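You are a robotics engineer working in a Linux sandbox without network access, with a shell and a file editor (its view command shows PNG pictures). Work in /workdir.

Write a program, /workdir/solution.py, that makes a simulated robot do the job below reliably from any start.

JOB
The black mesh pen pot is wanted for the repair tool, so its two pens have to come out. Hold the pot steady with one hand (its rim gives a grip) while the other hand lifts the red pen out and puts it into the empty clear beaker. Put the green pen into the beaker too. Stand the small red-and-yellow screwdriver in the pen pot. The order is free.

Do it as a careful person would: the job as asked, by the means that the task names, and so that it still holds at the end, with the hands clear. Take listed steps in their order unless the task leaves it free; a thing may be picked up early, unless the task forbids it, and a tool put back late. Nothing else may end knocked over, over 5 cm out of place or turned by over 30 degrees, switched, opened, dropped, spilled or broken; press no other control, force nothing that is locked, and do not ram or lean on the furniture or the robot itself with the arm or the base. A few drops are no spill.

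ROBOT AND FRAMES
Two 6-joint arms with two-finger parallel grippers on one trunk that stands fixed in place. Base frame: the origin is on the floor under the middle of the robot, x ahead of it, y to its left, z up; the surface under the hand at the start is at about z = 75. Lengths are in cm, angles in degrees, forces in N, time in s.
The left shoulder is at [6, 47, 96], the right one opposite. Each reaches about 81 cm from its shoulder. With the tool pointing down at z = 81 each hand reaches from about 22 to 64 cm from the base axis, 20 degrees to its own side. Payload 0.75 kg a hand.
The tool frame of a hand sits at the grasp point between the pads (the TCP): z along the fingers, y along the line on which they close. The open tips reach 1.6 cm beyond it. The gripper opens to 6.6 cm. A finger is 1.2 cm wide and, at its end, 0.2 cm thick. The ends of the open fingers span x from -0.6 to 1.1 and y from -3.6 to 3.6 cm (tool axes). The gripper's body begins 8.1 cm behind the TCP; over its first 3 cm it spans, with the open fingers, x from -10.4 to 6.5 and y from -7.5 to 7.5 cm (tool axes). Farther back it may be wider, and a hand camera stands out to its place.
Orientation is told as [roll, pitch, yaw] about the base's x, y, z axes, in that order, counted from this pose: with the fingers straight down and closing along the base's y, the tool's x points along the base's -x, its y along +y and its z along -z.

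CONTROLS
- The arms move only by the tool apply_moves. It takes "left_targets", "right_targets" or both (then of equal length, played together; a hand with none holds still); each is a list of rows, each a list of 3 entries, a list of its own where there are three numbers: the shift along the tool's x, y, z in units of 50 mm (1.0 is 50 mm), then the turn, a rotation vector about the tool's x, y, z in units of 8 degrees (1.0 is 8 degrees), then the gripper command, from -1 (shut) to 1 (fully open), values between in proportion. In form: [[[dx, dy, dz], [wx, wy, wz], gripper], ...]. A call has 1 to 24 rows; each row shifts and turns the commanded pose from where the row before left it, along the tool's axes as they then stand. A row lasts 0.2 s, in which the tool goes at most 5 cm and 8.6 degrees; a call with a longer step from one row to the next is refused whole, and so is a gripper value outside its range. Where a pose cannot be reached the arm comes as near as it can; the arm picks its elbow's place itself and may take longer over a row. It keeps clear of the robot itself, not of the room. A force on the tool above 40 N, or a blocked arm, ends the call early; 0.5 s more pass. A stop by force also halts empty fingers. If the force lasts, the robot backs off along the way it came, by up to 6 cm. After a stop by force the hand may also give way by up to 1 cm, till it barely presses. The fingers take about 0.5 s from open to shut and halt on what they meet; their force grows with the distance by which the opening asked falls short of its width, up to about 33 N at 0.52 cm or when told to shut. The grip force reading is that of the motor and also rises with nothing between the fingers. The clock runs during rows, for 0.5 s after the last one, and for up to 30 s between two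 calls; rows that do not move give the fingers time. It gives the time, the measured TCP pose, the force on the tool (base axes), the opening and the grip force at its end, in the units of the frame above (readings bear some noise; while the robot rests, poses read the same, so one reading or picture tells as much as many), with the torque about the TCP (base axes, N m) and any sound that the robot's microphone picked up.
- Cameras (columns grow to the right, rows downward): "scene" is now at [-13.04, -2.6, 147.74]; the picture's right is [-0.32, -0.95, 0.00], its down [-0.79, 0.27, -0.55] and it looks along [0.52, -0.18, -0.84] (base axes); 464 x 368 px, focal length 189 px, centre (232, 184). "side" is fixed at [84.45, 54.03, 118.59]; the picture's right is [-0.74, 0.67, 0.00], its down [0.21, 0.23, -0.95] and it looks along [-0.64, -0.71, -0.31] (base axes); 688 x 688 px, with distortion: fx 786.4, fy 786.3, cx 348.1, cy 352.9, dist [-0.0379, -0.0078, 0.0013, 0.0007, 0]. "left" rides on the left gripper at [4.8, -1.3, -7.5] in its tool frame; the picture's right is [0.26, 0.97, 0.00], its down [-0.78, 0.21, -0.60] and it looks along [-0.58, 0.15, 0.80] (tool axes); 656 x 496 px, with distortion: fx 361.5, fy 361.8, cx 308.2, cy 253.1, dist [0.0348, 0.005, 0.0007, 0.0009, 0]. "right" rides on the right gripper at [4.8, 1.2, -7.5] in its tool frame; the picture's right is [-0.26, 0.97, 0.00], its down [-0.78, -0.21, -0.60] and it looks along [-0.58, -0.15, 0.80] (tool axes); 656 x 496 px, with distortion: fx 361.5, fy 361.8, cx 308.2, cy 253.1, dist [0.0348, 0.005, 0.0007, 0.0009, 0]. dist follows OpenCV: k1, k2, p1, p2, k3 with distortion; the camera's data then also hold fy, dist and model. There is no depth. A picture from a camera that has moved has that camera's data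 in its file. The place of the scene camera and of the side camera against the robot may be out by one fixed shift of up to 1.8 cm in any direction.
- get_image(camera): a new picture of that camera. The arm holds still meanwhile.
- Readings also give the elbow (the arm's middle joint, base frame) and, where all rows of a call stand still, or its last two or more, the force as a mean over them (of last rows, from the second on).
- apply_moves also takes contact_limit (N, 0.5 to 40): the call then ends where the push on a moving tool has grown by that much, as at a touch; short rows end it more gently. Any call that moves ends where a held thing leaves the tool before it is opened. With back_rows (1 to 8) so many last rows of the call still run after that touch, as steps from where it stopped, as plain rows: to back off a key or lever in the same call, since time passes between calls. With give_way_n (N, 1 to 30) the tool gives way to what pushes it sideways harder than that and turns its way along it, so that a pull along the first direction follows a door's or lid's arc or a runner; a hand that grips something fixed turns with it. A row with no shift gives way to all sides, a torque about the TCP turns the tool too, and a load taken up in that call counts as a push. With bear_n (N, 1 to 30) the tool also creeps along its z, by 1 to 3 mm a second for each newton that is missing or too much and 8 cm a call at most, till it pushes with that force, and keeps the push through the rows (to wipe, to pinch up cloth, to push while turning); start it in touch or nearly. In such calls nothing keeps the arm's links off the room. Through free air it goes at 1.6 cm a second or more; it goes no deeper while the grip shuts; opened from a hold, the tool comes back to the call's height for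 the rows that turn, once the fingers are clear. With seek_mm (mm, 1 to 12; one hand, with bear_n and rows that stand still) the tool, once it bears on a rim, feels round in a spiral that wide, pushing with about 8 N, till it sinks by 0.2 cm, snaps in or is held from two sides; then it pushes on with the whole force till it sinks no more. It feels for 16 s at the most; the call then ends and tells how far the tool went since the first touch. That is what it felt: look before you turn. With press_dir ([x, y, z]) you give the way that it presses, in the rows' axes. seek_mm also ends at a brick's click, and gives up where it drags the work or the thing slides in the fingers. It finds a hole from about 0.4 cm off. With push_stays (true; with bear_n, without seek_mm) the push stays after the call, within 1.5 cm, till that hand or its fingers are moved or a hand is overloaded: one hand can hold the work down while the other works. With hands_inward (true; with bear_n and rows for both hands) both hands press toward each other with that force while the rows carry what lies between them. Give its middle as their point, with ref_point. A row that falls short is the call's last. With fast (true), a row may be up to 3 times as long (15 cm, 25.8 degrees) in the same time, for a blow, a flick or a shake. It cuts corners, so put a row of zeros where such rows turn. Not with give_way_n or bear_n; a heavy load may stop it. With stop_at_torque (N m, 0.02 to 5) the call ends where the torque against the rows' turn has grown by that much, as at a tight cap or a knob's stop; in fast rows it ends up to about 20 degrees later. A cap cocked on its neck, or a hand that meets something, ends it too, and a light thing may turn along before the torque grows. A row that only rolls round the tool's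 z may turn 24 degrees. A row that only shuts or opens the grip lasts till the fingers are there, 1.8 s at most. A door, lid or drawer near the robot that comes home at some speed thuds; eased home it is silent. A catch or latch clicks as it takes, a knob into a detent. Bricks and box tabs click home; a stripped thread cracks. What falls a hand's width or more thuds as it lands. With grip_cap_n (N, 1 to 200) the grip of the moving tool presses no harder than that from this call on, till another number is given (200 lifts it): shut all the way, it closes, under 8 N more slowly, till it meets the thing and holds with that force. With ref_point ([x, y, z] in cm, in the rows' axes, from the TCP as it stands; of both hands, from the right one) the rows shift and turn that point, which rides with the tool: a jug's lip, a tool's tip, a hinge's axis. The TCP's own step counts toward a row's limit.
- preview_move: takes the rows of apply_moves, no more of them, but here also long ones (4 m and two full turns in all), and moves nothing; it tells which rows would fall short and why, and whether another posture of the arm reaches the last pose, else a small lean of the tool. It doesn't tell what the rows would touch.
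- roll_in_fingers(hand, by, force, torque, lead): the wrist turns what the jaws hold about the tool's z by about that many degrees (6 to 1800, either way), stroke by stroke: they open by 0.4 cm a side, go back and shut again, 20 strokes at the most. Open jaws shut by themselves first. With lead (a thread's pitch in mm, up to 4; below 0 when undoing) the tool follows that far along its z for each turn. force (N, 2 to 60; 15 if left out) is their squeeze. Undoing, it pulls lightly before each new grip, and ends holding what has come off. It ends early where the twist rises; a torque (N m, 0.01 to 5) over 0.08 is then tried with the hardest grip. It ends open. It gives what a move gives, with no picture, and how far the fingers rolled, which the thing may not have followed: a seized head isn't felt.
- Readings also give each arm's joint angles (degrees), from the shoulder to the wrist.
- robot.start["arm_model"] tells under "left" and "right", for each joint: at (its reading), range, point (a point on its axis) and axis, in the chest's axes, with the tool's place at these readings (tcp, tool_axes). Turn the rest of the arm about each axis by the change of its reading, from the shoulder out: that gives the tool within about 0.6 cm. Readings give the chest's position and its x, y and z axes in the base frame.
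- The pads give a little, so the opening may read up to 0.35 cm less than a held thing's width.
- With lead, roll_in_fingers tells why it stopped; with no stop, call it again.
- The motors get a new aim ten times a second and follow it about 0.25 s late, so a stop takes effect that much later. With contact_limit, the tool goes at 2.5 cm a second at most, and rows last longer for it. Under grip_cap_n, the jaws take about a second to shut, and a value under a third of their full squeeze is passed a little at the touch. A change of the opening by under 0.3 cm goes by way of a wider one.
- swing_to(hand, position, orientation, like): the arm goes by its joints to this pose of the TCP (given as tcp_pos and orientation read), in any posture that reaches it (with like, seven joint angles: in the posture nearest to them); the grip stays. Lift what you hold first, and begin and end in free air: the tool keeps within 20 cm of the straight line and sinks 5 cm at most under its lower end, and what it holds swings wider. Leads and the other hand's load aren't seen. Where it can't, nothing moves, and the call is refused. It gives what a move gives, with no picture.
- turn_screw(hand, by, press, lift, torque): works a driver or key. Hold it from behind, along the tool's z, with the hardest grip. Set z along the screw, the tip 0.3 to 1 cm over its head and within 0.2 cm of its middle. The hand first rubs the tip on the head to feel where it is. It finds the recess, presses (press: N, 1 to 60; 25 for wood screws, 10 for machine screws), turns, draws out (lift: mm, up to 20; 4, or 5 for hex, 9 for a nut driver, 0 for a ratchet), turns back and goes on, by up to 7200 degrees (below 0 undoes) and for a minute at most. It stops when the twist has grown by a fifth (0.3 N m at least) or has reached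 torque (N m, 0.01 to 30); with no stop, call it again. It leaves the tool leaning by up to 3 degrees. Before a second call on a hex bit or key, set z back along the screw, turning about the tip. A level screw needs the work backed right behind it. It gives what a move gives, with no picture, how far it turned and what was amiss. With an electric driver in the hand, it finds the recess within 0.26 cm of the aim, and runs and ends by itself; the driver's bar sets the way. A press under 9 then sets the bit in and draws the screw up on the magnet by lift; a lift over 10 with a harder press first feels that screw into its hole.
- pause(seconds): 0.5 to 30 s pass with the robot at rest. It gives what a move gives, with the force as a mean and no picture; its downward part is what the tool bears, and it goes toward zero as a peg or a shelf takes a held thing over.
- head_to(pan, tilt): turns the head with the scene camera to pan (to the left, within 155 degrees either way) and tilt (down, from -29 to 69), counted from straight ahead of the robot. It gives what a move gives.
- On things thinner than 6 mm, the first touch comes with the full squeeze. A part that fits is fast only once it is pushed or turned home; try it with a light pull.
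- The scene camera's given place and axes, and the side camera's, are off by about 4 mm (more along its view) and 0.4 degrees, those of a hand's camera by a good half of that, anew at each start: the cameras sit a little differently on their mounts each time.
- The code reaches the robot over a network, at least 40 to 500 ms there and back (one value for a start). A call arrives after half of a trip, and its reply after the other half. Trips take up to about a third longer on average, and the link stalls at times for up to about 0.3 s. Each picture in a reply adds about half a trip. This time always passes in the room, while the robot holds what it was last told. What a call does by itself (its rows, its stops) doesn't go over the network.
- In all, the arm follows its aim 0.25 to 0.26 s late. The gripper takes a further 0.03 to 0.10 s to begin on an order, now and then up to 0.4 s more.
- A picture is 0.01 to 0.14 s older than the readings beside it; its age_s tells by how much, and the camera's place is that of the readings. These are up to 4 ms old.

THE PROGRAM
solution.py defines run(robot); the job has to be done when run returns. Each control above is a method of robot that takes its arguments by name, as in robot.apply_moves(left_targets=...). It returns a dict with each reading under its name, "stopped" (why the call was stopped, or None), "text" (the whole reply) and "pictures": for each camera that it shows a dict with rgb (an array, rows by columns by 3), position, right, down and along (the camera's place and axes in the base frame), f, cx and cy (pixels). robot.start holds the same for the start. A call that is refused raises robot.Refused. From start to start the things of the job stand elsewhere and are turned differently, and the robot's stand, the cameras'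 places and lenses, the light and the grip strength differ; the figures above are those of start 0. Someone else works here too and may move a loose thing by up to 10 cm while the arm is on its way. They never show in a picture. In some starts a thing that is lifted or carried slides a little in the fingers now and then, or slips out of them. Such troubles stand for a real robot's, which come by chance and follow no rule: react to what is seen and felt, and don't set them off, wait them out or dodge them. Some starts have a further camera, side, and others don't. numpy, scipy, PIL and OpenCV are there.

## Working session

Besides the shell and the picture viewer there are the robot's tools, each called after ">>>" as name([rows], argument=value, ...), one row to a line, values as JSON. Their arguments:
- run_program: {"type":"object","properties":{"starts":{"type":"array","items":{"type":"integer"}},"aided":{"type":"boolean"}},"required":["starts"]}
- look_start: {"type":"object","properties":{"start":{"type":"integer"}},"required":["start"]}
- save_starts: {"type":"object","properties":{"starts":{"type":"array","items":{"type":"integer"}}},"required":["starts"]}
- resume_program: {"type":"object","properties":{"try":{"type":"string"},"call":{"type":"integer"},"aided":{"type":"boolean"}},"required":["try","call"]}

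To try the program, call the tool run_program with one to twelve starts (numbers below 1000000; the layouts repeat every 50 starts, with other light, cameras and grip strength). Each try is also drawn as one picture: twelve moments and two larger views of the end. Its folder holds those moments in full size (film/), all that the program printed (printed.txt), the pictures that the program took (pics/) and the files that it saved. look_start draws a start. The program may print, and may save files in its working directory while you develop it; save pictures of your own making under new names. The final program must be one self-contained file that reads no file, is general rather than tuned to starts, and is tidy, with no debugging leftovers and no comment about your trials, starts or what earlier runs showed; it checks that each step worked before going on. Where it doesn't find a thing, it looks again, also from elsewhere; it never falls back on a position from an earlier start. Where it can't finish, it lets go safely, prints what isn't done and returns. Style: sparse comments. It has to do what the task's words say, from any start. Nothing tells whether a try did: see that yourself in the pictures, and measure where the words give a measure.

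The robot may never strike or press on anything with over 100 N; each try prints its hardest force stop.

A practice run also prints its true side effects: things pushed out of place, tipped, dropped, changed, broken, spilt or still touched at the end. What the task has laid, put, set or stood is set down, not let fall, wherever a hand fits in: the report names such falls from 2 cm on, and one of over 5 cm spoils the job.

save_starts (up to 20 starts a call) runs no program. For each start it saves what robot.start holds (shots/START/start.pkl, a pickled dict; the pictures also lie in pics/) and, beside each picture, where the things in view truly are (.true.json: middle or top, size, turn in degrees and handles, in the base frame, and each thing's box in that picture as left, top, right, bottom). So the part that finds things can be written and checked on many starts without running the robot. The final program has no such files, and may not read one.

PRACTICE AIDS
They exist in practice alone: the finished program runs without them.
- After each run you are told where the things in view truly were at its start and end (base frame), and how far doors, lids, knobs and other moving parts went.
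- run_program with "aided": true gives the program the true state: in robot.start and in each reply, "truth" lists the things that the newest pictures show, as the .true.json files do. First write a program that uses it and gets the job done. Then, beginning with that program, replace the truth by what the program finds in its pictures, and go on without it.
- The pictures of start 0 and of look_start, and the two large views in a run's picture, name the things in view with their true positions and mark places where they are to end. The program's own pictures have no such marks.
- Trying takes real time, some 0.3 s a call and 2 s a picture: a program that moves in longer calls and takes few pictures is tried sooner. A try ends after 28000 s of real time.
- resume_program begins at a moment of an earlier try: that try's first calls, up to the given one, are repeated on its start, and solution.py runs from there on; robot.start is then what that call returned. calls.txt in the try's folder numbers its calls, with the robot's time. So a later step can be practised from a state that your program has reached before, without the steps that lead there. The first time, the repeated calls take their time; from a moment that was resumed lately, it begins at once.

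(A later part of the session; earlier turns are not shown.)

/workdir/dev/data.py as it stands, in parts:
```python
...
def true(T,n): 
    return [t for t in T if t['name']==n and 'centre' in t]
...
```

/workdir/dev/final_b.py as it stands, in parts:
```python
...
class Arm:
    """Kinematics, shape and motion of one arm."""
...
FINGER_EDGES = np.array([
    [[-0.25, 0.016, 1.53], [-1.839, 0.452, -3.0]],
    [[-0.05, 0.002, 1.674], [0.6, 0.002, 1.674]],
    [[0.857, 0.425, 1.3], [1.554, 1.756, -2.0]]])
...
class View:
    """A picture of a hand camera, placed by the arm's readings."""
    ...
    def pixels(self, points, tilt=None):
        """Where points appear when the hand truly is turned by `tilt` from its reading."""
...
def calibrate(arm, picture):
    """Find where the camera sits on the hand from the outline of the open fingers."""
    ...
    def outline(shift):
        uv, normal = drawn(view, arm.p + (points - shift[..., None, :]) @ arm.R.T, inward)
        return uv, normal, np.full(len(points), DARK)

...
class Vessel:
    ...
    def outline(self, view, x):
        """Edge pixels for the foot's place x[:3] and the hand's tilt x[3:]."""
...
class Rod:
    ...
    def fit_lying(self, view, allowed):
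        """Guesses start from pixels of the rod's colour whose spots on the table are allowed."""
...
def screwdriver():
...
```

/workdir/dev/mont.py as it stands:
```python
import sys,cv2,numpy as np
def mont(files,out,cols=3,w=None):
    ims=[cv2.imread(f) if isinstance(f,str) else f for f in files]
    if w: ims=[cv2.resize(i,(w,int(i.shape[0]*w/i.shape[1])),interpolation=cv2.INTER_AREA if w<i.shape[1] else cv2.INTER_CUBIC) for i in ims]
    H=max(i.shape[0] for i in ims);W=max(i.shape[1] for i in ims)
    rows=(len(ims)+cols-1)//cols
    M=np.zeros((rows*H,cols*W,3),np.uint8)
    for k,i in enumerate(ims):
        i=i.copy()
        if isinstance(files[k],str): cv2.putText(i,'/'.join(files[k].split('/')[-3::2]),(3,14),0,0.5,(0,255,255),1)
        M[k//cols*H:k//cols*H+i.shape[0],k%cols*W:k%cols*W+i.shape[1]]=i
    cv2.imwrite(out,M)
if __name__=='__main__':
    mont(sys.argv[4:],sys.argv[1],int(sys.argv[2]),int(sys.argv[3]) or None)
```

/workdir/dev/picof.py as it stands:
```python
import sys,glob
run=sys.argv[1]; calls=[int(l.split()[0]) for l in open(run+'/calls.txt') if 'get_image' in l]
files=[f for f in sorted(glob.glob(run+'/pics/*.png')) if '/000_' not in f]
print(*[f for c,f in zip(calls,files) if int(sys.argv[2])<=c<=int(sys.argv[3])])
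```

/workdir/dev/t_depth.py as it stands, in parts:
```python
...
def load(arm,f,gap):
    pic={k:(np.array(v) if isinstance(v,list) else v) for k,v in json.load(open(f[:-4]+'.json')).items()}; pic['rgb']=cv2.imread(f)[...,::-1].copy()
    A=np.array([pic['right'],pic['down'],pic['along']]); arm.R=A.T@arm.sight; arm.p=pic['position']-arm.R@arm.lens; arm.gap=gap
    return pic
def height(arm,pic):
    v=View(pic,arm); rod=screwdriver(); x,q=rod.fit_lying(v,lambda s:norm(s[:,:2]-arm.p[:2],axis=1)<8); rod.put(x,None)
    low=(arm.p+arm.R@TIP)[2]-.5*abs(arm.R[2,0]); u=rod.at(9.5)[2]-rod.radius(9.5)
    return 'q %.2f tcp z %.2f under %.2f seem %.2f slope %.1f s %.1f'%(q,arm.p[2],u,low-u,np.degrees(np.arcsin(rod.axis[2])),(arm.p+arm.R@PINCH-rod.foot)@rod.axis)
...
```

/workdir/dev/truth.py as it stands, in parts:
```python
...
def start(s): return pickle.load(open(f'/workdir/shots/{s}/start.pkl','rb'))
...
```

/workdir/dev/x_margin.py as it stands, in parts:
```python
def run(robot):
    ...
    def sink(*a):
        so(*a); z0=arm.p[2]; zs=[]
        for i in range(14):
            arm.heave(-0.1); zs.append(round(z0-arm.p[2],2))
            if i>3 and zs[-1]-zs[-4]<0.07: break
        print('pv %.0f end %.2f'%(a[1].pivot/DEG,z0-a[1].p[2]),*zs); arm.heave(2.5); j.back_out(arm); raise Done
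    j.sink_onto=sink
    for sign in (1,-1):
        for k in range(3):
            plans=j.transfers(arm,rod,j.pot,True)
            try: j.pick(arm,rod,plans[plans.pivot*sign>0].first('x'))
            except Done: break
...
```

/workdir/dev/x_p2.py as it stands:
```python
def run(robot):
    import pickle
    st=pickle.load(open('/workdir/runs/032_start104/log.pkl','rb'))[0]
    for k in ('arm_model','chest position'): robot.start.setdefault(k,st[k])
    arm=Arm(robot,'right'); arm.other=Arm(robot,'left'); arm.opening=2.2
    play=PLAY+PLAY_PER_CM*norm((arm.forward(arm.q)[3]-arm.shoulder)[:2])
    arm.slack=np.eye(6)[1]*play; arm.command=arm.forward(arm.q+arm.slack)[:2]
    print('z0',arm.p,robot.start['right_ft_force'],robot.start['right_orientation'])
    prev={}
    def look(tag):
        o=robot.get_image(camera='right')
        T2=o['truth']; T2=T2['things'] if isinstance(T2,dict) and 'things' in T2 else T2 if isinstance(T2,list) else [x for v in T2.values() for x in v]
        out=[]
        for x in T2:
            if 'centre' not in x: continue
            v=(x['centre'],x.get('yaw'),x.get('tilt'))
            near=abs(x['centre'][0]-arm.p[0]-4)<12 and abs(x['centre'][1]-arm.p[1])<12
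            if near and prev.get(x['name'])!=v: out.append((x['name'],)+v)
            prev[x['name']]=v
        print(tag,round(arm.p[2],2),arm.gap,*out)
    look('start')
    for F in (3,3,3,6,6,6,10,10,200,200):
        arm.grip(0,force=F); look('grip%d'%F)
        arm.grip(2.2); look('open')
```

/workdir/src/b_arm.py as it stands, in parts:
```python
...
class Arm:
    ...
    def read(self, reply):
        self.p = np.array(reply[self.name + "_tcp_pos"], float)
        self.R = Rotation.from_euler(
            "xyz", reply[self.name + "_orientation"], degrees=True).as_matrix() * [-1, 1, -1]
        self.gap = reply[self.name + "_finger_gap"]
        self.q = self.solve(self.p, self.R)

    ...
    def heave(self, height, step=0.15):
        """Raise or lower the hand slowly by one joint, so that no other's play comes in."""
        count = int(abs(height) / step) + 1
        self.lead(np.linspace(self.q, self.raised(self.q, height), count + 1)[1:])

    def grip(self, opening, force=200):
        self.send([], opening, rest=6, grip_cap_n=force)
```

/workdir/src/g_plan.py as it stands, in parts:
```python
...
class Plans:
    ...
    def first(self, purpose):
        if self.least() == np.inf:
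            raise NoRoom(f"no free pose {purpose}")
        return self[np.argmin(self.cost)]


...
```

```bash
cd /workdir && cat src/d_view.py; grep -n "def tune" -A40 src/h_look.py; grep -n "def follow_rod" -A32 src/h_look.py
```

```text
# ---------------------------------------------------------------- pictures

HIDDEN, DARK, RED, GREEN, YELLOW = range(-1, 4)
TINT = {DARK: 0.6, RED: 0.45, GREEN: 0.22, YELLOW: 0.45}
WIRE, FLOOR = 0.17, 0.35

# Edges of one finger in the tool frame, y counted from its pad at the tip.
FINGER_EDGES = np.array([
    [[-0.25, 0.016, 1.53], [-1.839, 0.452, -3.0]],
    [[-0.05, 0.002, 1.674], [0.6, 0.002, 1.674]],
    [[0.857, 0.425, 1.3], [1.554, 1.756, -2.0]]])
FINGER_BLADE = np.array(
    [[x, y, 1.67] for x in (-0.2, 0.8) for y in (0, 0.28)]
    + [[x, y, -4.3] for x in (-2.3, 2.05) for y in (0.58, 2.7)]
    + [[x, y, -7.0] for x in (-2.8, 2.0) for y in (0.65, 2.8)])
FINGER_KNUCKLE = np.array([[1.9 + 1.05 * np.cos(a), y, -5.3 + 1.05 * np.sin(a)]
                           for a in np.arange(12) * 30 * DEG for y in (0.6, 2.8)])


class View:
    """A picture of a hand camera, placed by the arm's readings."""

    def __init__(self, picture, arm, other=None):
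        self.picture, self.R = picture, arm.R
        self.axes = np.array([picture["right"], picture["down"], picture["along"]])
        self.p = picture["position"] - arm.R @ arm.lens
        self.eye = self.p + arm.R @ arm.eye
        rgb = picture["rgb"].astype(np.float32)
        rgb *= 130 / max(np.percentile(rgb, 85), 30)
        self.rgb, self.cache = rgb, {}
        r, g, b = np.moveaxis(np.log(cv2.GaussianBlur(rgb, (0, 0), 0.8) + 12), -1, 0)
        self.maps = np.stack([-np.sqrt(rgb.max(-1)) / 4, r - g, g - (r + b) / 2,
                              g - b - (r - g) / 2])
        self.levels = np.float32([-2.3, *np.median(self.maps[1:], axis=(1, 2))])
        hidden = np.zeros(rgb.shape[:2], np.uint8)
        for part in (FINGER_BLADE, FINGER_KNUCKLE):
            for side in (1, -1):
                corners = self.p + ((part + [0, arm.gap / 2, 0]) * [1, side, 1]) @ self.R.T
                cv2.fillConvexPoly(hidden, cv2.convexHull(self.pixels(corners).astype(np.int32)), 1)
        for centre, radius in zip(*other.spheres(other.q)) if other else ():
            depth = (centre - self.eye) @ self.axes[2]
            if depth > 0.5 * norm(centre - self.eye):
                size = int(picture["f"] * (radius + 0.3) / depth)
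                cv2.circle(hidden, self.pixels(centre).astype(int).tolist(), size, 1, -1)
        self.free = 1 - cv2.dilate(hidden, np.ones((9, 9), np.uint8)).astype(np.float32)

    def pixels(self, points, tilt=None):
        """Where points appear when the hand truly is turned by `tilt` from its reading."""
        if tilt is not None:
            points = self.p + (points - self.p) @ rotation(tilt)
        x, y, z = np.moveaxis((points - self.eye) @ self.axes.T, -1, 0)
        z = np.maximum(z, 0.3 * np.hypot(x, y) + 1e-6)
        x, y, pic = x / z, y / z, self.picture
        k1, k2, p1, p2 = pic.get("dist", np.zeros(5))[:4]
        r = np.minimum(x * x + y * y, 1.5)
        gain = 1 + k1 * r + k2 * r * r + 2 * (p1 * y + p2 * x)
        return np.stack([pic["cx"] - 0.5 + pic["f"] * (x * gain + p2 * r),
                         pic["cy"] - 0.5 + pic.get("fy", pic["f"]) * (y * gain + p1 * r)], -1)

    def spots(self, uv, level):
        """Where the pixels' rays meet a level plane."""
        xy = (uv + 0.5 - [self.picture["cx"], self.picture["cy"]]) / self.picture["f"]
        xy /= 1 + self.picture.get("dist", [0])[0] * dot(xy, xy)[:, None]
        rays = xy @ self.axes[:2] + self.axes[2]
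        return self.eye + rays * (level - self.eye[2]) / np.minimum(rays[:, 2:], -1e-3)

    def true_eye(self, tilt):
        return self.p + rotation(tilt) @ (self.eye - self.p)

    def scale(self, point):
        return self.picture["f"] / norm(point - self.eye)

    def tint(self, uv, channel):
        return np.clip(sample(self.maps[channel] - self.levels[channel], uv) / TINT[channel], 0, 1)

    def slopes(self, blur, wires=0):
        """Gradients of the maps; dark lines thinner than `wires` pixels are wiped out first."""
        key = round(blur * 2) / 2, int(wires / 2) * 2 + 1
        if key not in self.cache:
            brush = cv2.getStructuringElement(cv2.MORPH_ELLIPSE, (key[1], key[1]))
            maps = [cv2.morphologyEx(self.maps[DARK], cv2.MORPH_OPEN, brush), *self.maps[1:]]
            self.cache[key] = [np.dstack(np.gradient(cv2.GaussianBlur(m, (0, 0), key[0]))[::-1])
                               * np.float32(np.hypot(key[0], 1)) for m in maps]
        return self.cache[key]


def sample(image, uv):
    flat = uv.reshape(-1, 2).astype(np.float32)
    sheet = np.resize(flat, (len(flat) // 512 + 1, 512, 2))
    values = cv2.remap(image, sheet, None, cv2.INTER_LINEAR)
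    return values.reshape(-1, *image.shape[2:])[:len(flat)].reshape(uv.shape[:-1] + image.shape[2:])


def drawn(view, points, inward, tilt=None):
    uv = view.pixels(points, tilt)
    return uv, unit(view.pixels(points + 0.02 * inward, tilt) - uv)


def fit_outline(outline, slopes, free, x, prior, cov, reaches, noise=3.0):
    """Pull an outline onto the picture's edges.

    outline(x) gives pixels, their inward normals and the map that rises inward at each.
    Returns the parameters, their covariance, and the numbers of matched and visible points.
    """
    stiffness, x = np.linalg.inv(cov), np.array(x, float)
    for reach in reaches:
        uv, normal, channel = outline(x)
        offsets = np.arange(-reach - 0.5, reach + 0.6, 0.25)
        probes = uv[:, None] + offsets[:, None] * normal[:, None]
        rise = np.zeros(probes.shape[:2])
        for c in set(channel) - {HIDDEN}:
            pick = channel == c
            slope = sample(slopes[c], probes[pick])
            across = dot(slope, normal[pick, None, ::-1] * [1, -1])
            rise[pick] = dot(slope, normal[pick, None]) - 0.7 * abs(across)
        best = np.argmax(rise * np.exp(-0.5 * (offsets / reach) ** 2), axis=1)
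        strength = np.clip(rise[np.arange(len(uv)), best] / 0.04 - 0.25, 0, 1)
        edge = uv + offsets[best, None] * normal
        visible = (np.minimum(sample(free, edge), sample(free, uv)) > 0.99) & (channel != HIDDEN)
        J = np.stack([dot(outline(x + 1e-4 * e)[0] - uv, normal) / 1e-4 for e in np.eye(len(x))], 1)
        miss = offsets[best]
        for _ in range(3):
            weight = visible * strength / (1 + (2.5 * miss / reach) ** 2) / noise ** 2
            H = J.T @ (J * weight[:, None]) + stiffness
            step = np.linalg.solve(H, J.T @ (weight * offsets[best]) + stiffness @ (prior - x))
            miss = offsets[best] - J @ step
        x += step
    matched = visible * strength * (abs(miss) < 0.6 * reaches[-1])
    return x, np.linalg.inv(H), matched.sum(), visible.sum()


def best_shift(field, uv, normal, reach):
    """The best shift of an outline over a gradient field padded by `reach`, and its score."""
    size = 2 * reach + 1
    score = np.zeros((size, size), np.float32)
    for (u, v), (a, b) in zip(np.round(uv).astype(int).tolist(), normal.tolist()):
        if 0 <= u <= field.shape[2] - size and 0 <= v <= field.shape[1] - size:
            score += a * field[0, v:v + size, u:u + size] + b * field[1, v:v + size, u:u + size]
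    _, top, _, place = cv2.minMaxLoc(score)
    return np.array(place) - reach, top


def calibrate(arm, picture):
    """Find where the camera sits on the hand from the outline of the open fingers."""
    arm.eye = arm.lens = arm.R.T @ (picture["position"] - arm.p)
    view = View(picture, arm)
    arm.sight = view.axes @ arm.R
    points, inward = [], []
    for side in (1, -1):
        for (a, b), count in zip(FINGER_EDGES, (24, 8, 20)):
            points.append((np.linspace(a, b, count) + [0, arm.gap / 2, 0]) * [1, side, 1])
            normal = unit(np.cross((b - a) * [1, side, 1], points[-1] - arm.eye))
            core = [0.2, side * (arm.gap / 2 + 0.7), 0] - points[-1]
            inward.append(normal * np.sign(dot(normal, core))[:, None])
    points, inward = np.vstack(points), np.vstack(inward) @ arm.R.T

    def outline(shift):
        uv, normal = drawn(view, arm.p + (points - shift[..., None, :]) @ arm.R.T, inward)
        return uv, normal, np.full(len(points), DARK)

    def silhouette(shift, width):
        uv, normal, _ = outline(shift)
        return (sample(light, uv - width * normal) - sample(light, uv + width * normal)).mean(-1)

    light = np.clip(cv2.GaussianBlur(view.rgb.max(-1), (0, 0), 1.2) / 25 - 1.3, 0, 1)
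    shift = np.zeros(3)
    for spread, width in ((0.3, 9), (0.12, 5), (0.04, 3)):
        shifts = shift + RNG.normal(0, spread, (2500, 3))
        shift = shifts[np.argmax(silhouette(shifts, width) + silhouette(shifts, width / 2))]
    shift = fit_outline(outline, view.slopes(1), np.ones_like(view.free), shift,
                        np.zeros(3), np.eye(3) * 0.25 ** 2, (4, 2.5, 2.5), 2.0)[0]
    arm.eye = arm.lens + shift
    return silhouette(shift, 3)
45:    def tune(self, arm):
46-        """Calibrate a hand's camera, over other ground where the fingers do not stand out."""
47-        picture = self.robot.start["pictures"][arm.name]
48-        for y in (28, 16, 38, 8):
49-            if calibrate(arm, picture) > 0.62:
50-                return
51-            ground = [29, y * np.sign(arm.shoulder[1]), TABLE]
52-            picture = self.look_at(arm, ground, 38, (0, 30)).picture
53-        calibrate(arm, picture)
54-
55-    def spot_vessel(self, view, arm, vessel, around=None):
56-        """Fit a vessel where it was seen last, or anywhere in the picture around a point."""
57-        guesses = None
58-        if around is None:
59-            prior = np.r_[vessel.foot[:2], (TABLE + vessel.foot[2]) / 2, 0.7 * arm.tilt]
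60-            cov = vessel.cov + np.diag([0.5, 0.5, 0.35]) ** 2
61-        else:
62-            prior, cov = np.r_[around[:2], TABLE, 0, 0, 0], np.diag([30, 30, 0.45]) ** 2
63-            grid = np.mgrid[-24:25:3.5, -24:25:3.5].reshape(2, -1).T
64-            guesses = prior + np.pad(grid, [(0, 0), (0, 4)])
65-            shown = sample(view.free, view.pixels(guesses[:, :3] + vessel.height * UP)) > 0
66-            for known in self.vessels:
67-                if known is not vessel and known.foot is not None:
68-                    shown &= norm(guesses[:, :3] - known.foot, axis=1) > 6
69-            guesses = guesses[shown & (guesses[:, 0] > STAND_FRONT)]
70-            if not len(guesses):
71-                return False
72-        x, cov = vessel.fit(view, prior, block_diag(cov, TILT_COV), guesses)
73-        if vessel.quality < (0.5 if around is None else 0.6):
74-            return False
75-        for rod in self.contents(vessel):
76-            rod.foot = rod.foot + x[:3] - vessel.foot
77-        vessel.foot, vessel.cov, arm.tilt = x[:3], cov[:3, :3], x[3:]
78-        return True
79-
80-    @staticmethod
81-    def spot_lying(view, rod, around, within, least=0.53):
82-        x, quality = rod.fit_lying(view, lambda s: norm(s[:, :2] - around[:2], axis=1) < within)
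83-        rod.place = None
84-        if quality > least:
85-            rod.put(x, ON_TABLE)
88:    def follow_rod(self, view, arm, rod):
89-        """Renew the pose of a rod that ought to be about where it was."""
90-        if rod.place is ON_TABLE:
91-            ends = rod.at([0, rod.length])
92-            quality = self.spot_lying(view, rod, rod.at(7), 6, least=0.2)
93-            if quality < 0.53 and norm(rod.at([0, rod.length]) - ends, axis=1).max() > 2.5:
94-                rod.put(ends.ravel(), None)
95-            return rod.place is ON_TABLE
96-        if not self.spot_vessel(view, arm, rod.place) and rod.place.missing(view, arm.tilt, 45):
97-            return False
98-        track(view, self.contents(rod.place), arm.tilt, 0.25)
99-        return track(view, [rod], arm.tilt, 0.08) > 0.35
100-
101-    def inspect(self, arm, vessel, lean=60, **wishes):
102-        """A close picture of a vessel that also renews its place."""
103-        for _ in range(4):
104-            mouth = vessel.foot + (vessel.height - (0 if arm.load else 2)) * UP
105-            view = self.look_at(arm, mouth, 23 if arm.load else 19, (0, lean), **wishes)
106-            if self.spot_vessel(view, arm, vessel):
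107-                return view
108-            if not self.spot_vessel(view, arm, vessel, mouth):
109-                wishes = {"shunned": [*wishes.get("shunned", []), view.eye - mouth]}
110-        for rod in self.contents(vessel):
111-            rod.place = None
112-        vessel.foot = None
113-        raise Trouble(f"the {vessel.name} is not where it was")
114-
115-    def scan(self, arms, spots, level):
116-        """Yields pictures of spots on the table, each from the nearer free arm."""
117-        for spot in spots:
118-            point = np.r_[spot[:2], level]
119-            arm = self.nearest(arms, point)
120-            try:
```

```bash
cd /workdir/dev && cat > t_depth2.py <<'EOF'
from t_depth import *
def go(run,fs):
    st=pickle.load(open('/workdir/shots/40/start.pkl','rb'))
    arm=Arm(types.SimpleNamespace(start=st),'right'); calibrate(arm,st['pictures']['right'])
    print(json.load(open('/workdir/runs/'+run+'/pics/000_right.json')))
    o=[]
    for f in sorted(glob.glob('/workdir/runs/'+run+'/pics/*right.png')):
        s=calibrate(arm,load(arm,f,6.59)); o.append(np.r_[arm.eye-arm.lens,s])
    print('first',o[0]); first=o[0]
    o=np.array(o); o=o[np.argsort(-o[:,3])][:7]; print(*o)
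    arm.eye=arm.lens+first[:3]
    for f,gap in fs: print(f,height(arm,load(arm,'/workdir/runs/'+f+'_right.png',gap)))
go('044_start211',[('044_start211/pics/%d'%k,g) for k,g in ((142,3.8),(144,3.8),(146,3.8),(148,2.2),(150,2.2))]+[('047_start211/pics/160',2.2)])
EOF
python t_depth2.py; grep -n "LOOK_GAP\b.*=\|TOUCH" ../src/*.py | head; grep -n "def pinches" -A22 ../src/g_plan.py
```

```text
{'position': [30.04, -4.86, 110.36], 'right': [0.2557, 0.9667, -0.0154], 'down': [0.7804, -0.1969, 0.5934], 'along': [0.5706, -0.1637, -0.8047], 'f': 361.5, 'cx': 308.2, 'cy': 253.1, 'fy': 361.8, 'dist': [0.0348, 0.005, 0.0007, 0.0009, 0], 'model': 'radial', 'age_s': 0.021}
first [0.08 0.05 0.28 0.82]
[0.07 0.04 0.3  0.85] [0.08 0.05 0.28 0.82] [0.08 0.04 0.27 0.6 ] [0.08 0.04 0.27 0.53] [ 0.53 -0.65 -0.48  0.32] [ 0.53 -0.65 -0.59  0.26] [ 0.39 -0.74 -0.36  0.22]
044_start211/pics/142 q 0.92 tcp z 81.42 under 74.04 seem 5.76 slope 0.8 s 11.1
044_start211/pics/144 q 0.85 tcp z 81.32 under 73.99 seem 5.73 slope 0.6 s 11.1
044_start211/pics/146 q 0.86 tcp z 81.36 under 73.99 seem 5.79 slope 1.6 s 11.1
044_start211/pics/148 q 0.89 tcp z 78.03 under 74.30 seem 2.13 slope 1.9 s 9.5
044_start211/pics/150 q 0.90 tcp z 78.19 under 74.27 seem 2.31 slope 1.3 s 9.5
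047_start211/pics/160 q 0.90 tcp z 76.52 under 74.32 seem 0.60 slope -0.8 s 10.0
../src/g_plan.py:3:RIM_GAP, PEN_GAP, TABLE_GAP, LOOK_GAP = 2.6, 1.6, 2.2, 4.6
../src/g_plan.py:6:TOUCH, TOUCH_FROM_ABOVE = 0.27, 0.5
../src/g_plan.py:188:        touch = np.where((plans.pivot > 0) & (rod is self.driver), TOUCH_FROM_ABOVE, TOUCH)
171:    def pinches(arm, rod, z):
172-        """Pinches across a rod; `pivot` is the angle from the tool's z to the rod's foot."""
173-        closing = np.cross(z, rod.axis) * RNG.choice([-1, 1], (len(z), 1))
174-        R, s = frame(z, np.cross(closing, z)), RNG.uniform(*rod.grips, len(z))
175-        p = rod.at(s) - R @ PINCH
176-        pivot = np.arctan2(-R[..., 0] @ rod.axis, -z @ rod.axis)
177-        cost = (barrier(-angle_between(z, -UP), -72 * DEG, -30 * DEG)
178-                + 3 * barrier(-abs(pivot), -105 * DEG, -45 * DEG)
179-                + np.interp(pivot / DEG, *BLINDNESS)
180-                + barrier(arm.leeway(arm.solve(p, R)), 0, DEG))
181-        return Plans(p=p, R=R, s=s, pivot=pivot, cost=cost + 0.5 * shortfall(-s, -10.5))
182-
183-    def table_grasps(self, arm, rod, alone):
184-        n, across = 1000, unit(np.cross(UP, rod.axis))
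185-        z = -UP @ rotation(RNG.uniform(-50, 50, (n, 1)) * DEG * across)
186-        plans = self.pinches(arm, rod, z)
187-        lowest = (plans.p + plans.R @ TIP)[:, 2] - 0.5 * abs(plans.R[:, 2, 0])
188-        touch = np.where((plans.pivot > 0) & (rod is self.driver), TOUCH_FROM_ABOVE, TOUCH)
189-        under = rod.at(plans.s)[:, 2] - rod.radius(plans.s) + touch
190-        plans.p += z * ((under - lowest) / z[:, 2])[:, None]
191-        plans.entry, plans.exit = 5 * unit(UP - z), np.tile(7 * UP, (n, 1))
192-        walls = np.vstack([vessel.spheres() - [0, 0, depth, 0]
193-                           for vessel in self.vessels for depth in (3, 5, 7, 9)])
```

>>> save_starts(starts=[211,262])

```text
shots/211: start.pkl, pics/000_scene.true.json, pics/000_right.true.json, pics/000_left.true.json, pics/000_side.true.json
shots/262: start.pkl, pics/000_scene.true.json, pics/000_right.true.json, pics/000_left.true.json, pics/000_side.true.json
```

```bash
cd /workdir/dev && sed -i "s#'/workdir/shots/40/start.pkl'#'/workdir/shots/%s/start.pkl'%run.split('start')[1]#; s/3\.8)/4.6)/g; /print(json.load/d" t_depth2.py && cat >> t_depth2.py <<'EOF'
for k in (40,211,262,0,1,2):
    st=pickle.load(open('/workdir/shots/%d/start.pkl'%k,'rb')); arm=Arm(types.SimpleNamespace(start=st),'right'); calibrate(arm,st['pictures']['right']); print(k,arm.lens,arm.eye-arm.lens,arm.sight[2],st['pictures']['right']['f'],st['right_finger_gap'])
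EOF
python t_depth2.py; cd ..; python dev/picof.py runs/044_start262 126 185
```

```text
first [-0.11 -0.21  0.27  0.82]
[-0.11 -0.21  0.29  0.85] [-0.11 -0.21  0.27  0.82] [-0.1  -0.21  0.26  0.6 ] [-0.1  -0.22  0.26  0.52] [ 0.31 -0.97 -0.03  0.31] [ 0.37 -0.89 -0.59  0.3 ] [ 0.8  -0.7  -0.    0.29]
044_start211/pics/142 q 0.91 tcp z 81.36 under 73.98 seem 5.77 slope 0.8 s 11.1
044_start211/pics/144 q 0.84 tcp z 81.25 under 73.92 seem 5.75 slope 0.7 s 11.0
044_start211/pics/146 q 0.86 tcp z 81.29 under 73.91 seem 5.80 slope 1.7 s 11.1
044_start211/pics/148 q 0.88 tcp z 77.96 under 74.24 seem 2.13 slope 1.9 s 9.5
044_start211/pics/150 q 0.89 tcp z 78.12 under 74.21 seem 2.32 slope 1.4 s 9.5
047_start211/pics/160 q 0.89 tcp z 76.46 under 74.26 seem 0.60 slope -0.2 s 10.0
40 [ 4.68  1.13 -7.43] [ 0.17  0.17 -0.  ] [-0.58 -0.15  0.8 ] 361.5 6.6
211 [ 4.86  1.42 -7.42] [-0.1  -0.21  0.26] [-0.58 -0.15  0.8 ] 361.5 6.6
262 [ 4.83  1.13 -7.43] [ 0.24  0.34 -0.47] [-0.58 -0.15  0.8 ] 361.5 6.6
0 [ 4.79  1.07 -7.45] [0.06 0.27 0.13] [-0.58 -0.15  0.8 ] 361.5 6.59
1 [ 4.89  1.3  -7.45] [-0.31 -0.02 -0.2 ] [-0.58 -0.15  0.8 ] 361.5 6.6
2 [ 4.64  1.31 -7.45] [ 0.19  0.12 -0.07] [-0.58 -0.15  0.8 ] 361.5 6.6
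runs/044_start262/pics/153_right.png runs/044_start262/pics/155_right.png runs/044_start262/pics/157_right.png runs/044_start262/pics/159_right.png runs/044_start262/pics/170_right.png runs/044_start262/pics/172_right.png runs/044_start262/pics/175_right.png runs/044_start262/pics/177_right.png runs/044_start262/pics/182_left.png runs/044_start262/pics/184_left.png runs/044_start262/pics/186_left.png runs/044_start262/pics/190_right.png runs/044_start262/pics/193_right.png runs/044_start262/pics/196_right.png runs/044_start262/pics/198_right.png runs/044_start262/pics/200_right.png runs/044_start262/pics/202_right.png runs/044_start262/pics/204_right.png runs/044_start262/pics/215_right.png
```

```bash
cd /workdir && python - <<'EOF'
s=open('dev/x_p2.py').read()
s=s[:s.index("    for F in")]
s=s.replace("if near and prev.get(x['name'])!=v: out.append((x['name'],)+v)","if prev.get(x['name'])!=v and any(w in x['name'] for w in('screwd','trigg','dome','button','frame','pin')): out.append('%s%s%s/%s'%(x['name'].split()[-1][:4],str(v[0]).replace(' ',''),int(v[1]),v[2]))")
open('dev/x_ph.py','w').write(s)
s+='''    z0=arm.p[2]
    for h in (0.2,0.4,0.6,0.8):
        for k in range(8):
            if arm.p[2]>z0+h-.05: break
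            arm.heave(0.1)
        look('UP')
        for F in (200,200,5):
            arm.grip(0,force=F); look('g%d'%F)
            arm.grip(2.2); look('o')
'''
open('dev/x_p3.py','w').write(s)
EOF
cat src/a_base.py src/b_arm.py dev/x_p3.py > solution.py
```

```text
(no output)
```

>>> resume_program(try="044_start211", call=128, aided=true)

```text
start 211: the program ran to its end; ended at 380 s after 57 calls; force stops 0; side effects: none; picture: runs/049_start211/film.png
truly, at the start (base frame, cm): pen pot middle [25.4, 3.3, 79.9], turned 118.0 degrees; pen middle [25.8, 4.3, 81.4], turned 118.0 degrees; beaker top [32.3, 24.1, 75.4], turned 70.0 degrees; pen middle [24.2, 3.4, 81.4], turned 115.0 degrees; red screwdriver middle [53.1, -7.2, 75.7], turned -151.0 degrees; pen pot top [25.4, 3.3, 75.4], turned 118.0 degrees; thumb stick middle [42.6, 3.0, 78.2], turned to -0.0 degrees (shut 0.0, open 20.0); ribbon cable middle [45.4, 0.7, 77.7], turned to 0.1 degrees (shut 0.0, open 50.0); ribbon loop middle [47.1, -0.3, 78.1], turned to -0.0 degrees (shut 0.0, open 50.0); flex contact pad middle [49.6, -2.7, 78.3], turned to 1.5 degrees (shut 0.0, open 50.0); worn battery pack middle [41.8, 0.6, 75.3], turned -34.0 degrees; pair of tweezers middle [43.2, -14.9, 75.5], turned -134.0 degrees; tweezer leg middle [42.8, -16.1, 75.5], turned to -0.0 degrees (shut 0.0, open 4.0); swivel cap middle [47.9, -10.1, 75.8], turned to -0.0 degrees (shut 0.0, open 360.0); thumb stick middle [48.7, 6.1, 78.3], turned to -0.0 degrees (shut 0.0, open 20.0); opened gamepad middle [46.6, 3.3, 76.6], turned -90.0 degrees
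truly, at the end (base frame, cm): pen pot middle [25.2, 3.3, 79.9], turned 117.0 degrees; pen middle [32.6, 22.8, 81.6], turned -128.0 degrees; beaker top [32.3, 24.1, 75.4], turned 70.0 degrees; pen middle [31.0, 25.8, 82.3], turned 129.0 degrees; red screwdriver middle [53.1, -6.9, 75.7], turned -151.0 degrees; pen pot top [25.2, 3.3, 75.4], turned 117.0 degrees; swivel cap middle [47.9, -9.8, 75.8], turned to -13.0 degrees (shut 0.0, open 360.0); tiny spring middle [46.9, -8.1, 75.1], turned -90.0 degrees; inner frame middle [49.3, -14.3, 75.7], turned -123.0 degrees; flex contact pad middle [49.6, -2.7, 78.3], turned to 1.5 degrees (shut 0.0, open 50.0); hinge pin middle [53.6, -5.1, 75.1], turned -109.0 degrees; shoulder trigger middle [56.8, -6.5, 75.7], turned -86.0 degrees; tweezer leg middle [42.8, -16.1, 75.5], turned to -0.0 degrees (shut 0.0, open 4.0); ribbon loop middle [47.1, -0.3, 78.1], turned to -0.0 degrees (shut 0.0, open 50.0); small button middle [57.2, -12.3, 75.3], turned -90.0 degrees; pair of tweezers middle [43.2, -14.9, 75.5], turned -134.0 degrees
truly, parts that move: thumb stick turns from 0 (shut) to 20 (open) degrees: -0 at the start, -0 to -0 on the way, -0 at the end; ribbon cable turns from 0 (shut) to 50 (open) degrees: 0.1 at the start, 0.1 to 0.1 on the way, 0.1 at the end; ribbon loop turns from 0 (shut) to 50 (open) degrees: -0 at the start, -0 to -0 on the way, -0 at the end; flex contact pad turns from 0 (shut) to 50 (open) degrees: 1.5 at the start, 1.5 to 1.5 on the way, 1.5 at the end; tweezer leg turns from 0 (shut) to 4 (open) degrees: -0 at the start, -0 to -0 on the way, -0 at the end; swivel cap turns from 0 (shut) to 360 (open) degrees: -0 at the start, -13 to -0 on the way, -13 at the end; thumb stick turns from 0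 (shut) to 20 (open) degrees: -0 at the start, -0 to -0 on the way, -0 at the end; flex cable turns from 0 (shut) to 50 (open) degrees: -0 at the start, -0 to -0 on the way, -0 at the end
z0 [48.44 -9.99 76.42] [-8.2, -8.0, 3.9] [0.3, 24.2, -148.9]
start 76.42 2.2 scre[53.1,-7.2,75.7]-151/1 fram[49.3,-14.3,75.7]-123/0 pin[53.6,-5.1,75.1]-109/0 butt[57.2,-12.3,75.3]-90/0 trig[56.7,-6.3,75.7]-91/0 dome[58.2,-8.5,75.3]-90/0
UP 76.58 2.2
g200 76.71 1.1 scre[53.1,-7.2,75.8]-151/1 trig[56.7,-6.4,75.7]-91/0
o 76.82 2.21 scre[53.1,-7.2,75.7]-151/1
g200 76.89 1.1 scre[53.1,-7.1,75.8]-152/1 trig[56.7,-6.4,75.7]-92/0
o 77.02 2.21 scre[53.1,-7.1,75.7]-152/1
g5 77.09 1.07 scre[53.1,-7.1,75.7]-151/1
o 77.18 2.17
UP 77.18 2.17
g200 77.71 0.0 scre[53.1,-6.9,75.7]-151/13 trig[56.8,-6.5,75.7]-86/0
o 77.76 2.2
g200 77.77 0.0
o 77.81 2.2
g5 77.84 0.0
o 77.85 2.2
UP 77.85 2.2
g200 77.88 0.0
o 77.88 2.2
g200 77.89 0.0
o 77.91 2.2
g5 77.94 0.0
o 77.96 2.2
UP 77.96 2.2
g200 77.98 0.0
o 77.98 2.2
g200 77.99 0.0
o 77.99 2.2
g5 78.0 0.0
o 78.02 2.2
```

```bash
cd /workdir && for r in runs/043_*; do echo $r; grep "pv " $r/printed.txt | cut -c1-150; done; cat dev/pnp.py | head -40; cat dev/heaves.py; python - <<'EOF'
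import json
for k in (211,262,0,40):
    for cam in ('right','scene','side'):
        try: T=json.load(open(f'shots/{k}/pics/000_{cam}.true.json'))
        except Exception: continue
        T=T['things'] if isinstance(T,dict) else T
        o=[x for x in T if 'screwd' in x['name'] or 'swivel' in x['name']]
        if o: print(k,cam,o); break
EOF
```

```text
runs/043_start135
27 pv 65 end 0.02 0.34 0.34 0.35 0.36 0.36
50 pv -68 end -0.29 0.09 0.1 0.16 0.17 0.17 0.17
runs/043_start19
29 pv 67 end -0.08 0.18 0.26 0.33 0.34 0.38 0.38
55 pv -67 end -0.21 0.02 0.01 0.15 0.23 0.24 0.24 0.24
runs/043_start21
25 pv 67 end 0.02 0.13 0.14 0.27 0.28 0.29 0.3
47 pv -68 end 0.06 0.02 0.13 0.15 0.17 0.18
runs/043_start38
28 pv 66 end -0.02 0.01 0.03 0.15 0.15 0.23 0.33 0.32 0.32 0.33
51 pv -68 end 0.00 0.06 0.08 0.18 0.26 0.27 0.28 0.27
runs/043_start40
28 pv 63 end -0.11 0.02 0.05 0.19 0.19 0.19 0.2
51 pv -66 end -0.06 0.01 0.04 0.22 0.24 0.25 0.25
import sys; sys.path.insert(0,'/workdir/dev')
from mapb import *
MAP=pickle.load(open('/workdir/dev/map.pkl','rb'))
def pnp(pic,off):
    f=feats(pic,off)
    if f is None: return None
    i,j=match(f,MAP)
    if len(i)<20: return None
    P=np.c_[MAP[0][j],np.full(len(j),75)]+off; A=np.stack([pic['right'],pic['down'],pic['along']])
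    o=least_squares(lambda c:(proj(pic,P,pic['position']+c[:3],A@Rot.from_rotvec(c[3:]).as_matrix().T)-f[2][i]).ravel(),np.zeros(6),loss='soft_l1',f_scale=.5)
    return o.x,len(i)
if __name__=='__main__':
    np.set_printoptions(precision=2,suppress=True,linewidth=200)
    run=sys.argv[1]; s=int(run.split('start')[-1])
    for e in pickle.load(open(run+'/log.pkl','rb')):
        h=e['cam']
        if h not in('left','right'): continue
        o=pnp(e['pic'],offset(s))
        if o is None: continue
        c,n=o; p,R=pose(e['r'],h); l=p-e['pic']['position']; dp=c[:3]+Rot.from_rotvec(c[3:]).apply(l)-l
        print(h,n,p.round(0),np.round(e['r'][h+'_orientation']),'dp',dp,'rot world',np.degrees(c[3:]).round(1),'tool',np.degrees(R.T@c[3:]).round(1))
import glob,re,sys,numpy as np
for f in sorted(glob.glob('runs/0[23]*/trace.txt')):
    if f[5:8]<'022': continue
    L=open(f).read().split('\n')
    for i,l in enumerate(L):
        if 'sink_onto' in l:
            z=None; out=[]; s=re.search(r's ([\d.]+) pivot (-?\d+)',l)
            for m in L[i+1:i+70]:
                if 'glide' in m:
                    a=re.findall(r'\[([^\]]*)\]',m); zz=float(a[0].split()[2])+float(a[1].split()[2])
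                    if out: break
                    z=zz
                elif 'heave' in m:
                    h=float(m.split()[3]); zz=float(re.findall(r'\[([^\]]*)\]',m)[0].split()[2]); out.append('%.2f/%.2f'%(h,zz-z)); z=zz
                elif ' grip ' in m: out.append('G'+m.split()[5])
                elif 'PRINT' in m: break
            slip=[m for m in L[i+1:i+110] if 'not in the fingers' in m]
            print(f[5:].split('/')[0][:3],f.split('start')[1].split('/')[0],s.group(1),s.group(2),' '.join(out).replace('0.','.').replace('-',''),'SLIP' if slip else '')
211 right [{'name': 'red screwdriver', 'centre': [53.1, -7.2, 75.7], 'size': [10.7, 1.3, 1.4], 'yaw': -151.0, 'tilt': 1, 'foot_top_z': [74.9, 76.4], 'box': [298, 214, 362, 269]}, {'name': 'swivel cap', 'centre': [47.9, -10.1, 75.8], 'moves': 'turns', 'axis': [-0.87, -0.49, 0.03], 'pivot': [48.0, -10.1, 75.8], 'now': -0.0, 'shut_open': [0.0, 360.0], 'box': [288, 206, 304, 222]}]
262 right [{'name': 'red screwdriver', 'centre': [53.1, -12.2, 75.7], 'size': [10.7, 1.3, 1.4], 'yaw': -151.0, 'tilt': 1, 'foot_top_z': [74.9, 76.4], 'box': [499, 134, 525, 158]}, {'name': 'swivel cap', 'centre': [47.9, -15.1, 75.8], 'moves': 'turns', 'axis': [-0.87, -0.49, 0.03], 'pivot': [48.0, -15.1, 75.8], 'now': -0.0, 'shut_open': [0.0, 360.0], 'box': [491, 124, 511, 141]}]
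0 right [{'name': 'red screwdriver', 'centre': [53.1, -12.2, 75.7], 'size': [10.7, 1.3, 1.4], 'yaw': -151.0, 'tilt': 1, 'foot_top_z': [74.9, 76.4], 'box': [326, 235, 375, 282]}]
40 right [{'name': 'red screwdriver', 'centre': [58.1, -7.2, 75.7], 'size': [10.7, 1.3, 1.4], 'yaw': -151.0, 'tilt': 1, 'foot_top_z': [74.9, 76.4], 'box': [387, 197, 430, 244]}]
```

```bash
cd /workdir/dev && cat > t_depth3.py <<'EOF'
from t_depth import *
def setup(k):
    st=pickle.load(open('/workdir/shots/%s/start.pkl'%k,'rb')); arm=Arm(types.SimpleNamespace(start=st),'right'); calibrate(arm,st['pictures']['right']); return arm
ims=[]
for k,f,gap in ((211,'044_start211/pics/150',2.2),(211,'047_start211/pics/160',2.2),(262,'044_start262/pics/159',2.2),(262,'044_start262/pics/204',2.2)):
    arm=setup(k); pic=load(arm,'/workdir/runs/'+f+'_right.png',gap); print(f,height(arm,pic))
    v=View(pic,arm); rod=screwdriver(); x,q=rod.fit_lying(v,lambda s:norm(s[:,:2]-arm.p[:2],axis=1)<8); uv=rod.outline(v,x,np.zeros(3))[0]
    im=cv2.resize((255*(pic['rgb'][...,::-1]/255.)**.6).astype(np.uint8),None,fx=3,fy=3,interpolation=cv2.INTER_CUBIC)
    for u in uv: cv2.circle(im,np.round((u*3+1)*16).astype(int).tolist(),24,(255,255,0),-1,cv2.LINE_AA,4)
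    for side in (1,-1):
        for a,b in FINGER_EDGES:
            for u in v.pixels(v.p+((np.linspace(a,b,20)+[0,gap/2,0])*[1,side,1])@v.R.T): cv2.circle(im,np.round((u*3+1)*16).astype(int).tolist(),16,(0,255,0),-1,cv2.LINE_AA,4)
    c=np.clip(uv.mean(0),[80,170],[570,326]).astype(int)*3; ims.append(im[c[1]-510:c[1]+510,c[0]-240:c[0]+240])
cv2.imwrite('/tmp/m.png',np.hstack(ims))
EOF
python t_depth3.py
```

```text
044_start211/pics/150 q 0.90 tcp z 78.03 under 74.22 seem 2.21 slope 1.3 s 9.5
047_start211/pics/160 q 0.91 tcp z 76.37 under 74.27 seem 0.49 slope -0.2 s 10.1
044_start262/pics/159 q 0.95 tcp z 78.65 under 74.76 seem 2.28 slope 0.5 s 9.4
044_start262/pics/204 q 0.95 tcp z 78.51 under 74.75 seem 2.16 slope -0.0 s 9.6
```

View /tmp/m.png

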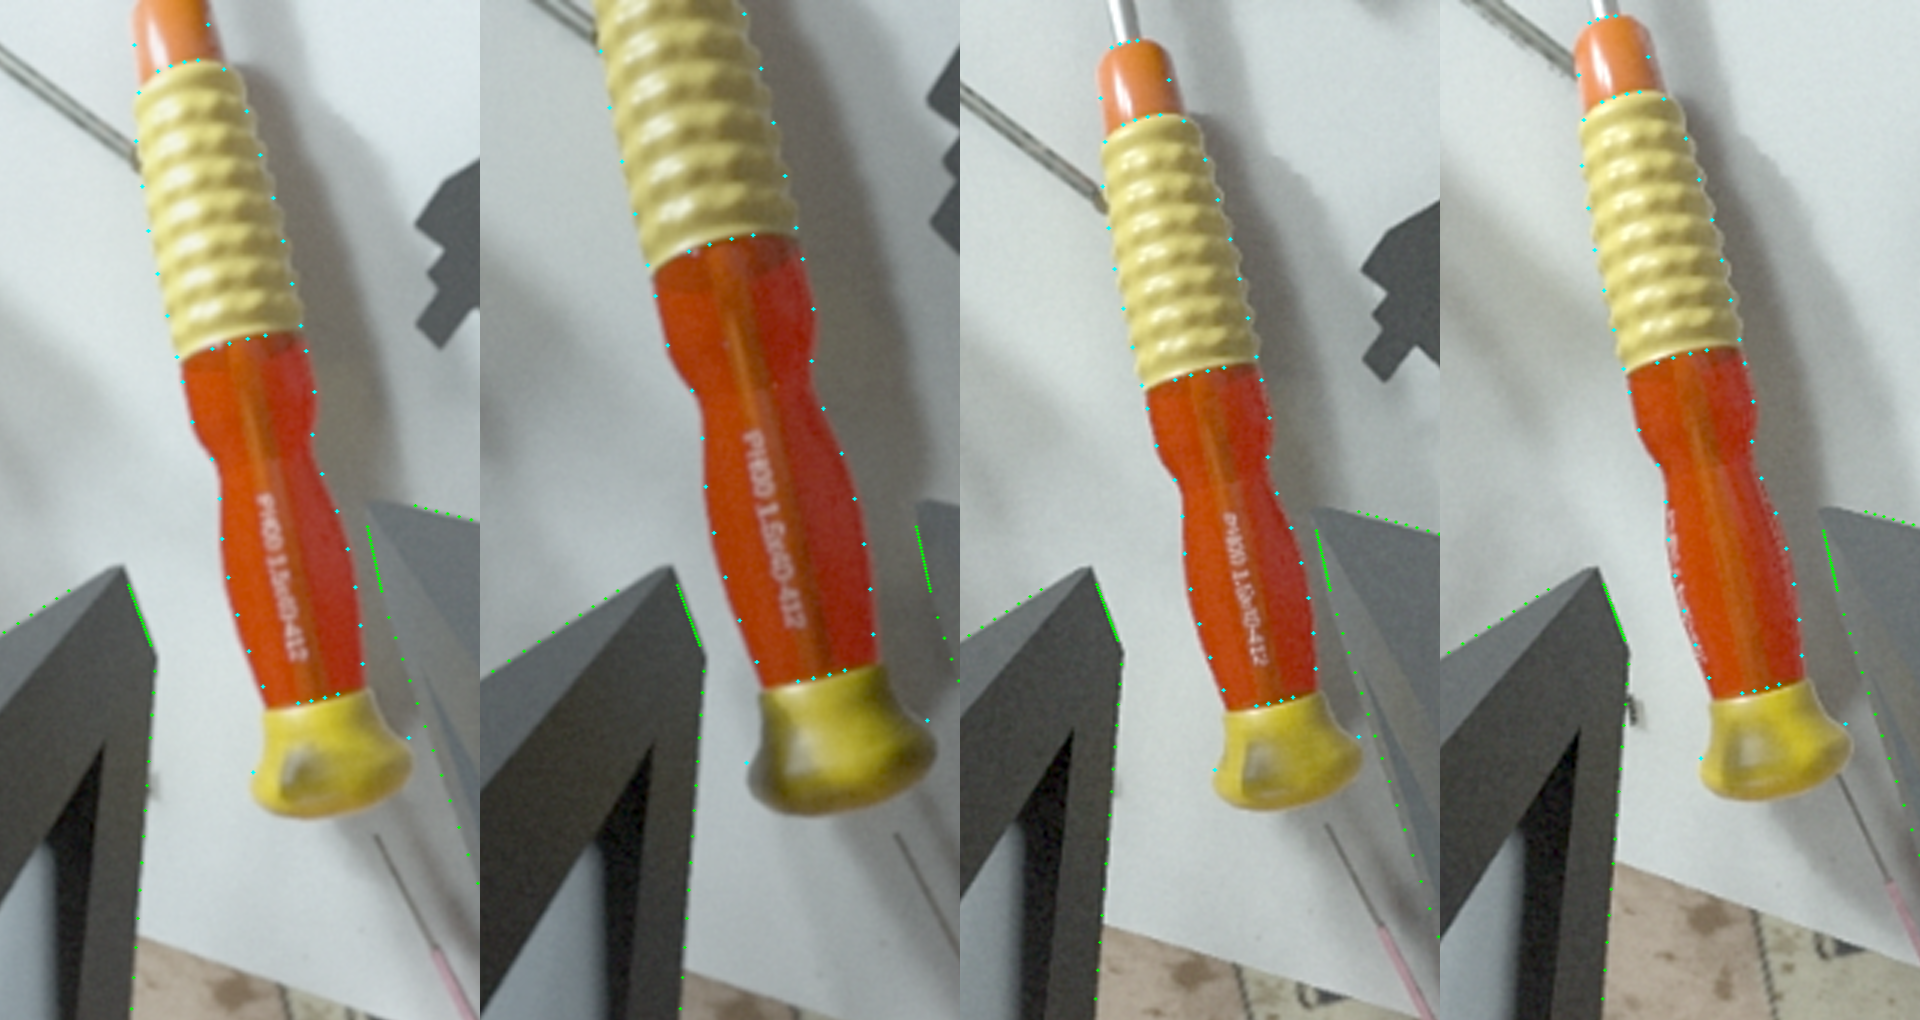

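```bash
cd /workdir && cp dev/x_ph.py dev/x_p4.py && cat >> dev/x_p4.py <<'EOF'
    arm.opening=0
    for k in range(8):
        try: arm.heave(0.25)
        except Trouble as t: print(t)
        look('up')
EOF
cat src/a_base.py src/b_arm.py dev/x_p4.py > solution.py; cd dev; sed -n 1,40p mapb.py | cut -c1-220; cat data.py | head -30 | cut -c1-200
```

```text
import sys; sys.path.insert(0,'/workdir/dev')
from lib0 import *
from truth import truth,start
from scipy.optimize import least_squares
from scipy.sparse import lil_matrix
S=12; X0,X1,Y0,Y1=16,80,-45,45
GX,GY=np.meshgrid(np.arange(X0,X1,1/S),np.arange(Y0,Y1,1/S))
def proj(pic,P,C=None,A=None):
    if C is None: C=pic['position'];A=np.stack([pic['right'],pic['down'],pic['along']])
    X=(P-C)@A.T; z=np.maximum(X[...,2],1e-3); x=np.clip(X[...,0]/z,-1.5,1.5);y=np.clip(X[...,1]/z,-1.5,1.5)
    k1,k2,p1,p2,_=pic.get('dist',np.zeros(5)); r=x*x+y*y; g=1+k1*r+k2*r*r
    return np.stack([pic['cx']-.5+pic['f']*(x*g+2*p1*x*y+p2*(r+2*x*x)),pic['cy']-.5+pic.get('fy',pic['f'])*(y*g+p1*(r+2*y*y)+2*p2*x*y)],-1)
def offset(s):
    c=[t for t in truth(s%50) if t['name']=='red screwdriver'][0]['centre']; return np.array([c[0]-53.1,c[1]+12.2,0])
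sift=cv2.SIFT_create(2500,contrastThreshold=0.015)
def feats(pic,off):
    uv=proj(pic,np.stack([GX,GY,GX*0+75],-1)+off).astype(np.float32)
    g=cv2.cvtColor(pic['rgb'],cv2.COLOR_RGB2GRAY)
    im=cv2.remap(g,uv[...,0],uv[...,1],cv2.INTER_LINEAR)
    m=cv2.erode((im>32).astype(np.uint8),np.ones((7,7)))
    f=im.astype(np.float32)+8; n=np.clip(128+200*np.log(f/cv2.GaussianBlur(f,(0,0),15)),0,255).astype(np.uint8)
    k,d=sift.detectAndCompute(n,m)
    if not k: return None
    xy=np.array([p.pt for p in k])/S+[X0,Y0]
    return xy,d,proj(pic,np.c_[xy,np.full(len(xy),75)]+off)
def match(a,b):
    D=(a[1]**2).sum(1)[:,None]+(b[1]**2).sum(1)[None]-2*a[1]@b[1].T
    D[np.abs(a[0][:,None,0]-b[0][None,:,0])+np.abs(a[0][:,None,1]-b[0][None,:,1])>10]=1e9
    j=D.argmin(1); s=np.partition(D,1,1); i=np.where(s[:,0]<0.55*s[:,1])[0]; j=j[i]
    if len(i)<15: return [],[]
    H,ok=cv2.findHomography(a[0][i],b[0][j],cv2.RANSAC,0.12)
    if H is None or ok.sum()<15: return [],[]
    ok=ok.ravel()>0; return i[ok],j[ok]
if __name__=='__main__':
    V=[]
    for s in range(24):
        d=start(s)
        for c in ('side','left','right'):
            V.append((s,c,d['pictures'][c],offset(s),feats(d['pictures'][c],offset(s))))
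    par={}
import sys,pickle,glob,types; sys.path.insert(0,'/workdir/dev')
import numpy as np, cv2, wrap
from mont import mont
np.set_printoptions(precision=2,suppress=True,linewidth=200)
def views(g,run):
    st,log=pickle.load(open(run+'/log.pkl','rb')); rb=types.SimpleNamespace(start=st)
    A={h:g['Arm'](rb,h) for h in('left','right')}
    for h in A:
        if not g['calibrate'](A[h],st['pictures'][h]): print('calib fail',run,h)
    i=0
    for n,k,o in log:
        if n!='note': i+=1
        if n in('apply_moves','pause'):
            for h in A: A[h].read(o)
        if n=='get_image' and k['camera'] in A:
            h=k['camera']; v=g['View'](o['pictures'][h],A[h],A['left' if h=='right' else 'right']); v.call=i; v.truth=o.get('truth'); v.hand=h; v.arm=A[h]; v.start=st
            yield v
def show(v,gamma=.65): return (255*(v.picture['rgb'][...,::-1]/255.)**gamma).astype(np.uint8).copy()
def dots(im,uv,col=(0,255,0)):
    for u in uv.reshape(-1,2): cv2.circle(im,np.round(u*16).astype(int).tolist(),12,col,-1,cv2.LINE_AA,4)
def true(T,n): 
    return [t for t in T if t['name']==n and 'centre' in t]
def ax(t):
    y,e=np.radians([t['yaw'],t['tilt']]); return np.array([np.cos(y)*np.cos(e),np.sin(y)*np.cos(e),np.sin(e)])
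```

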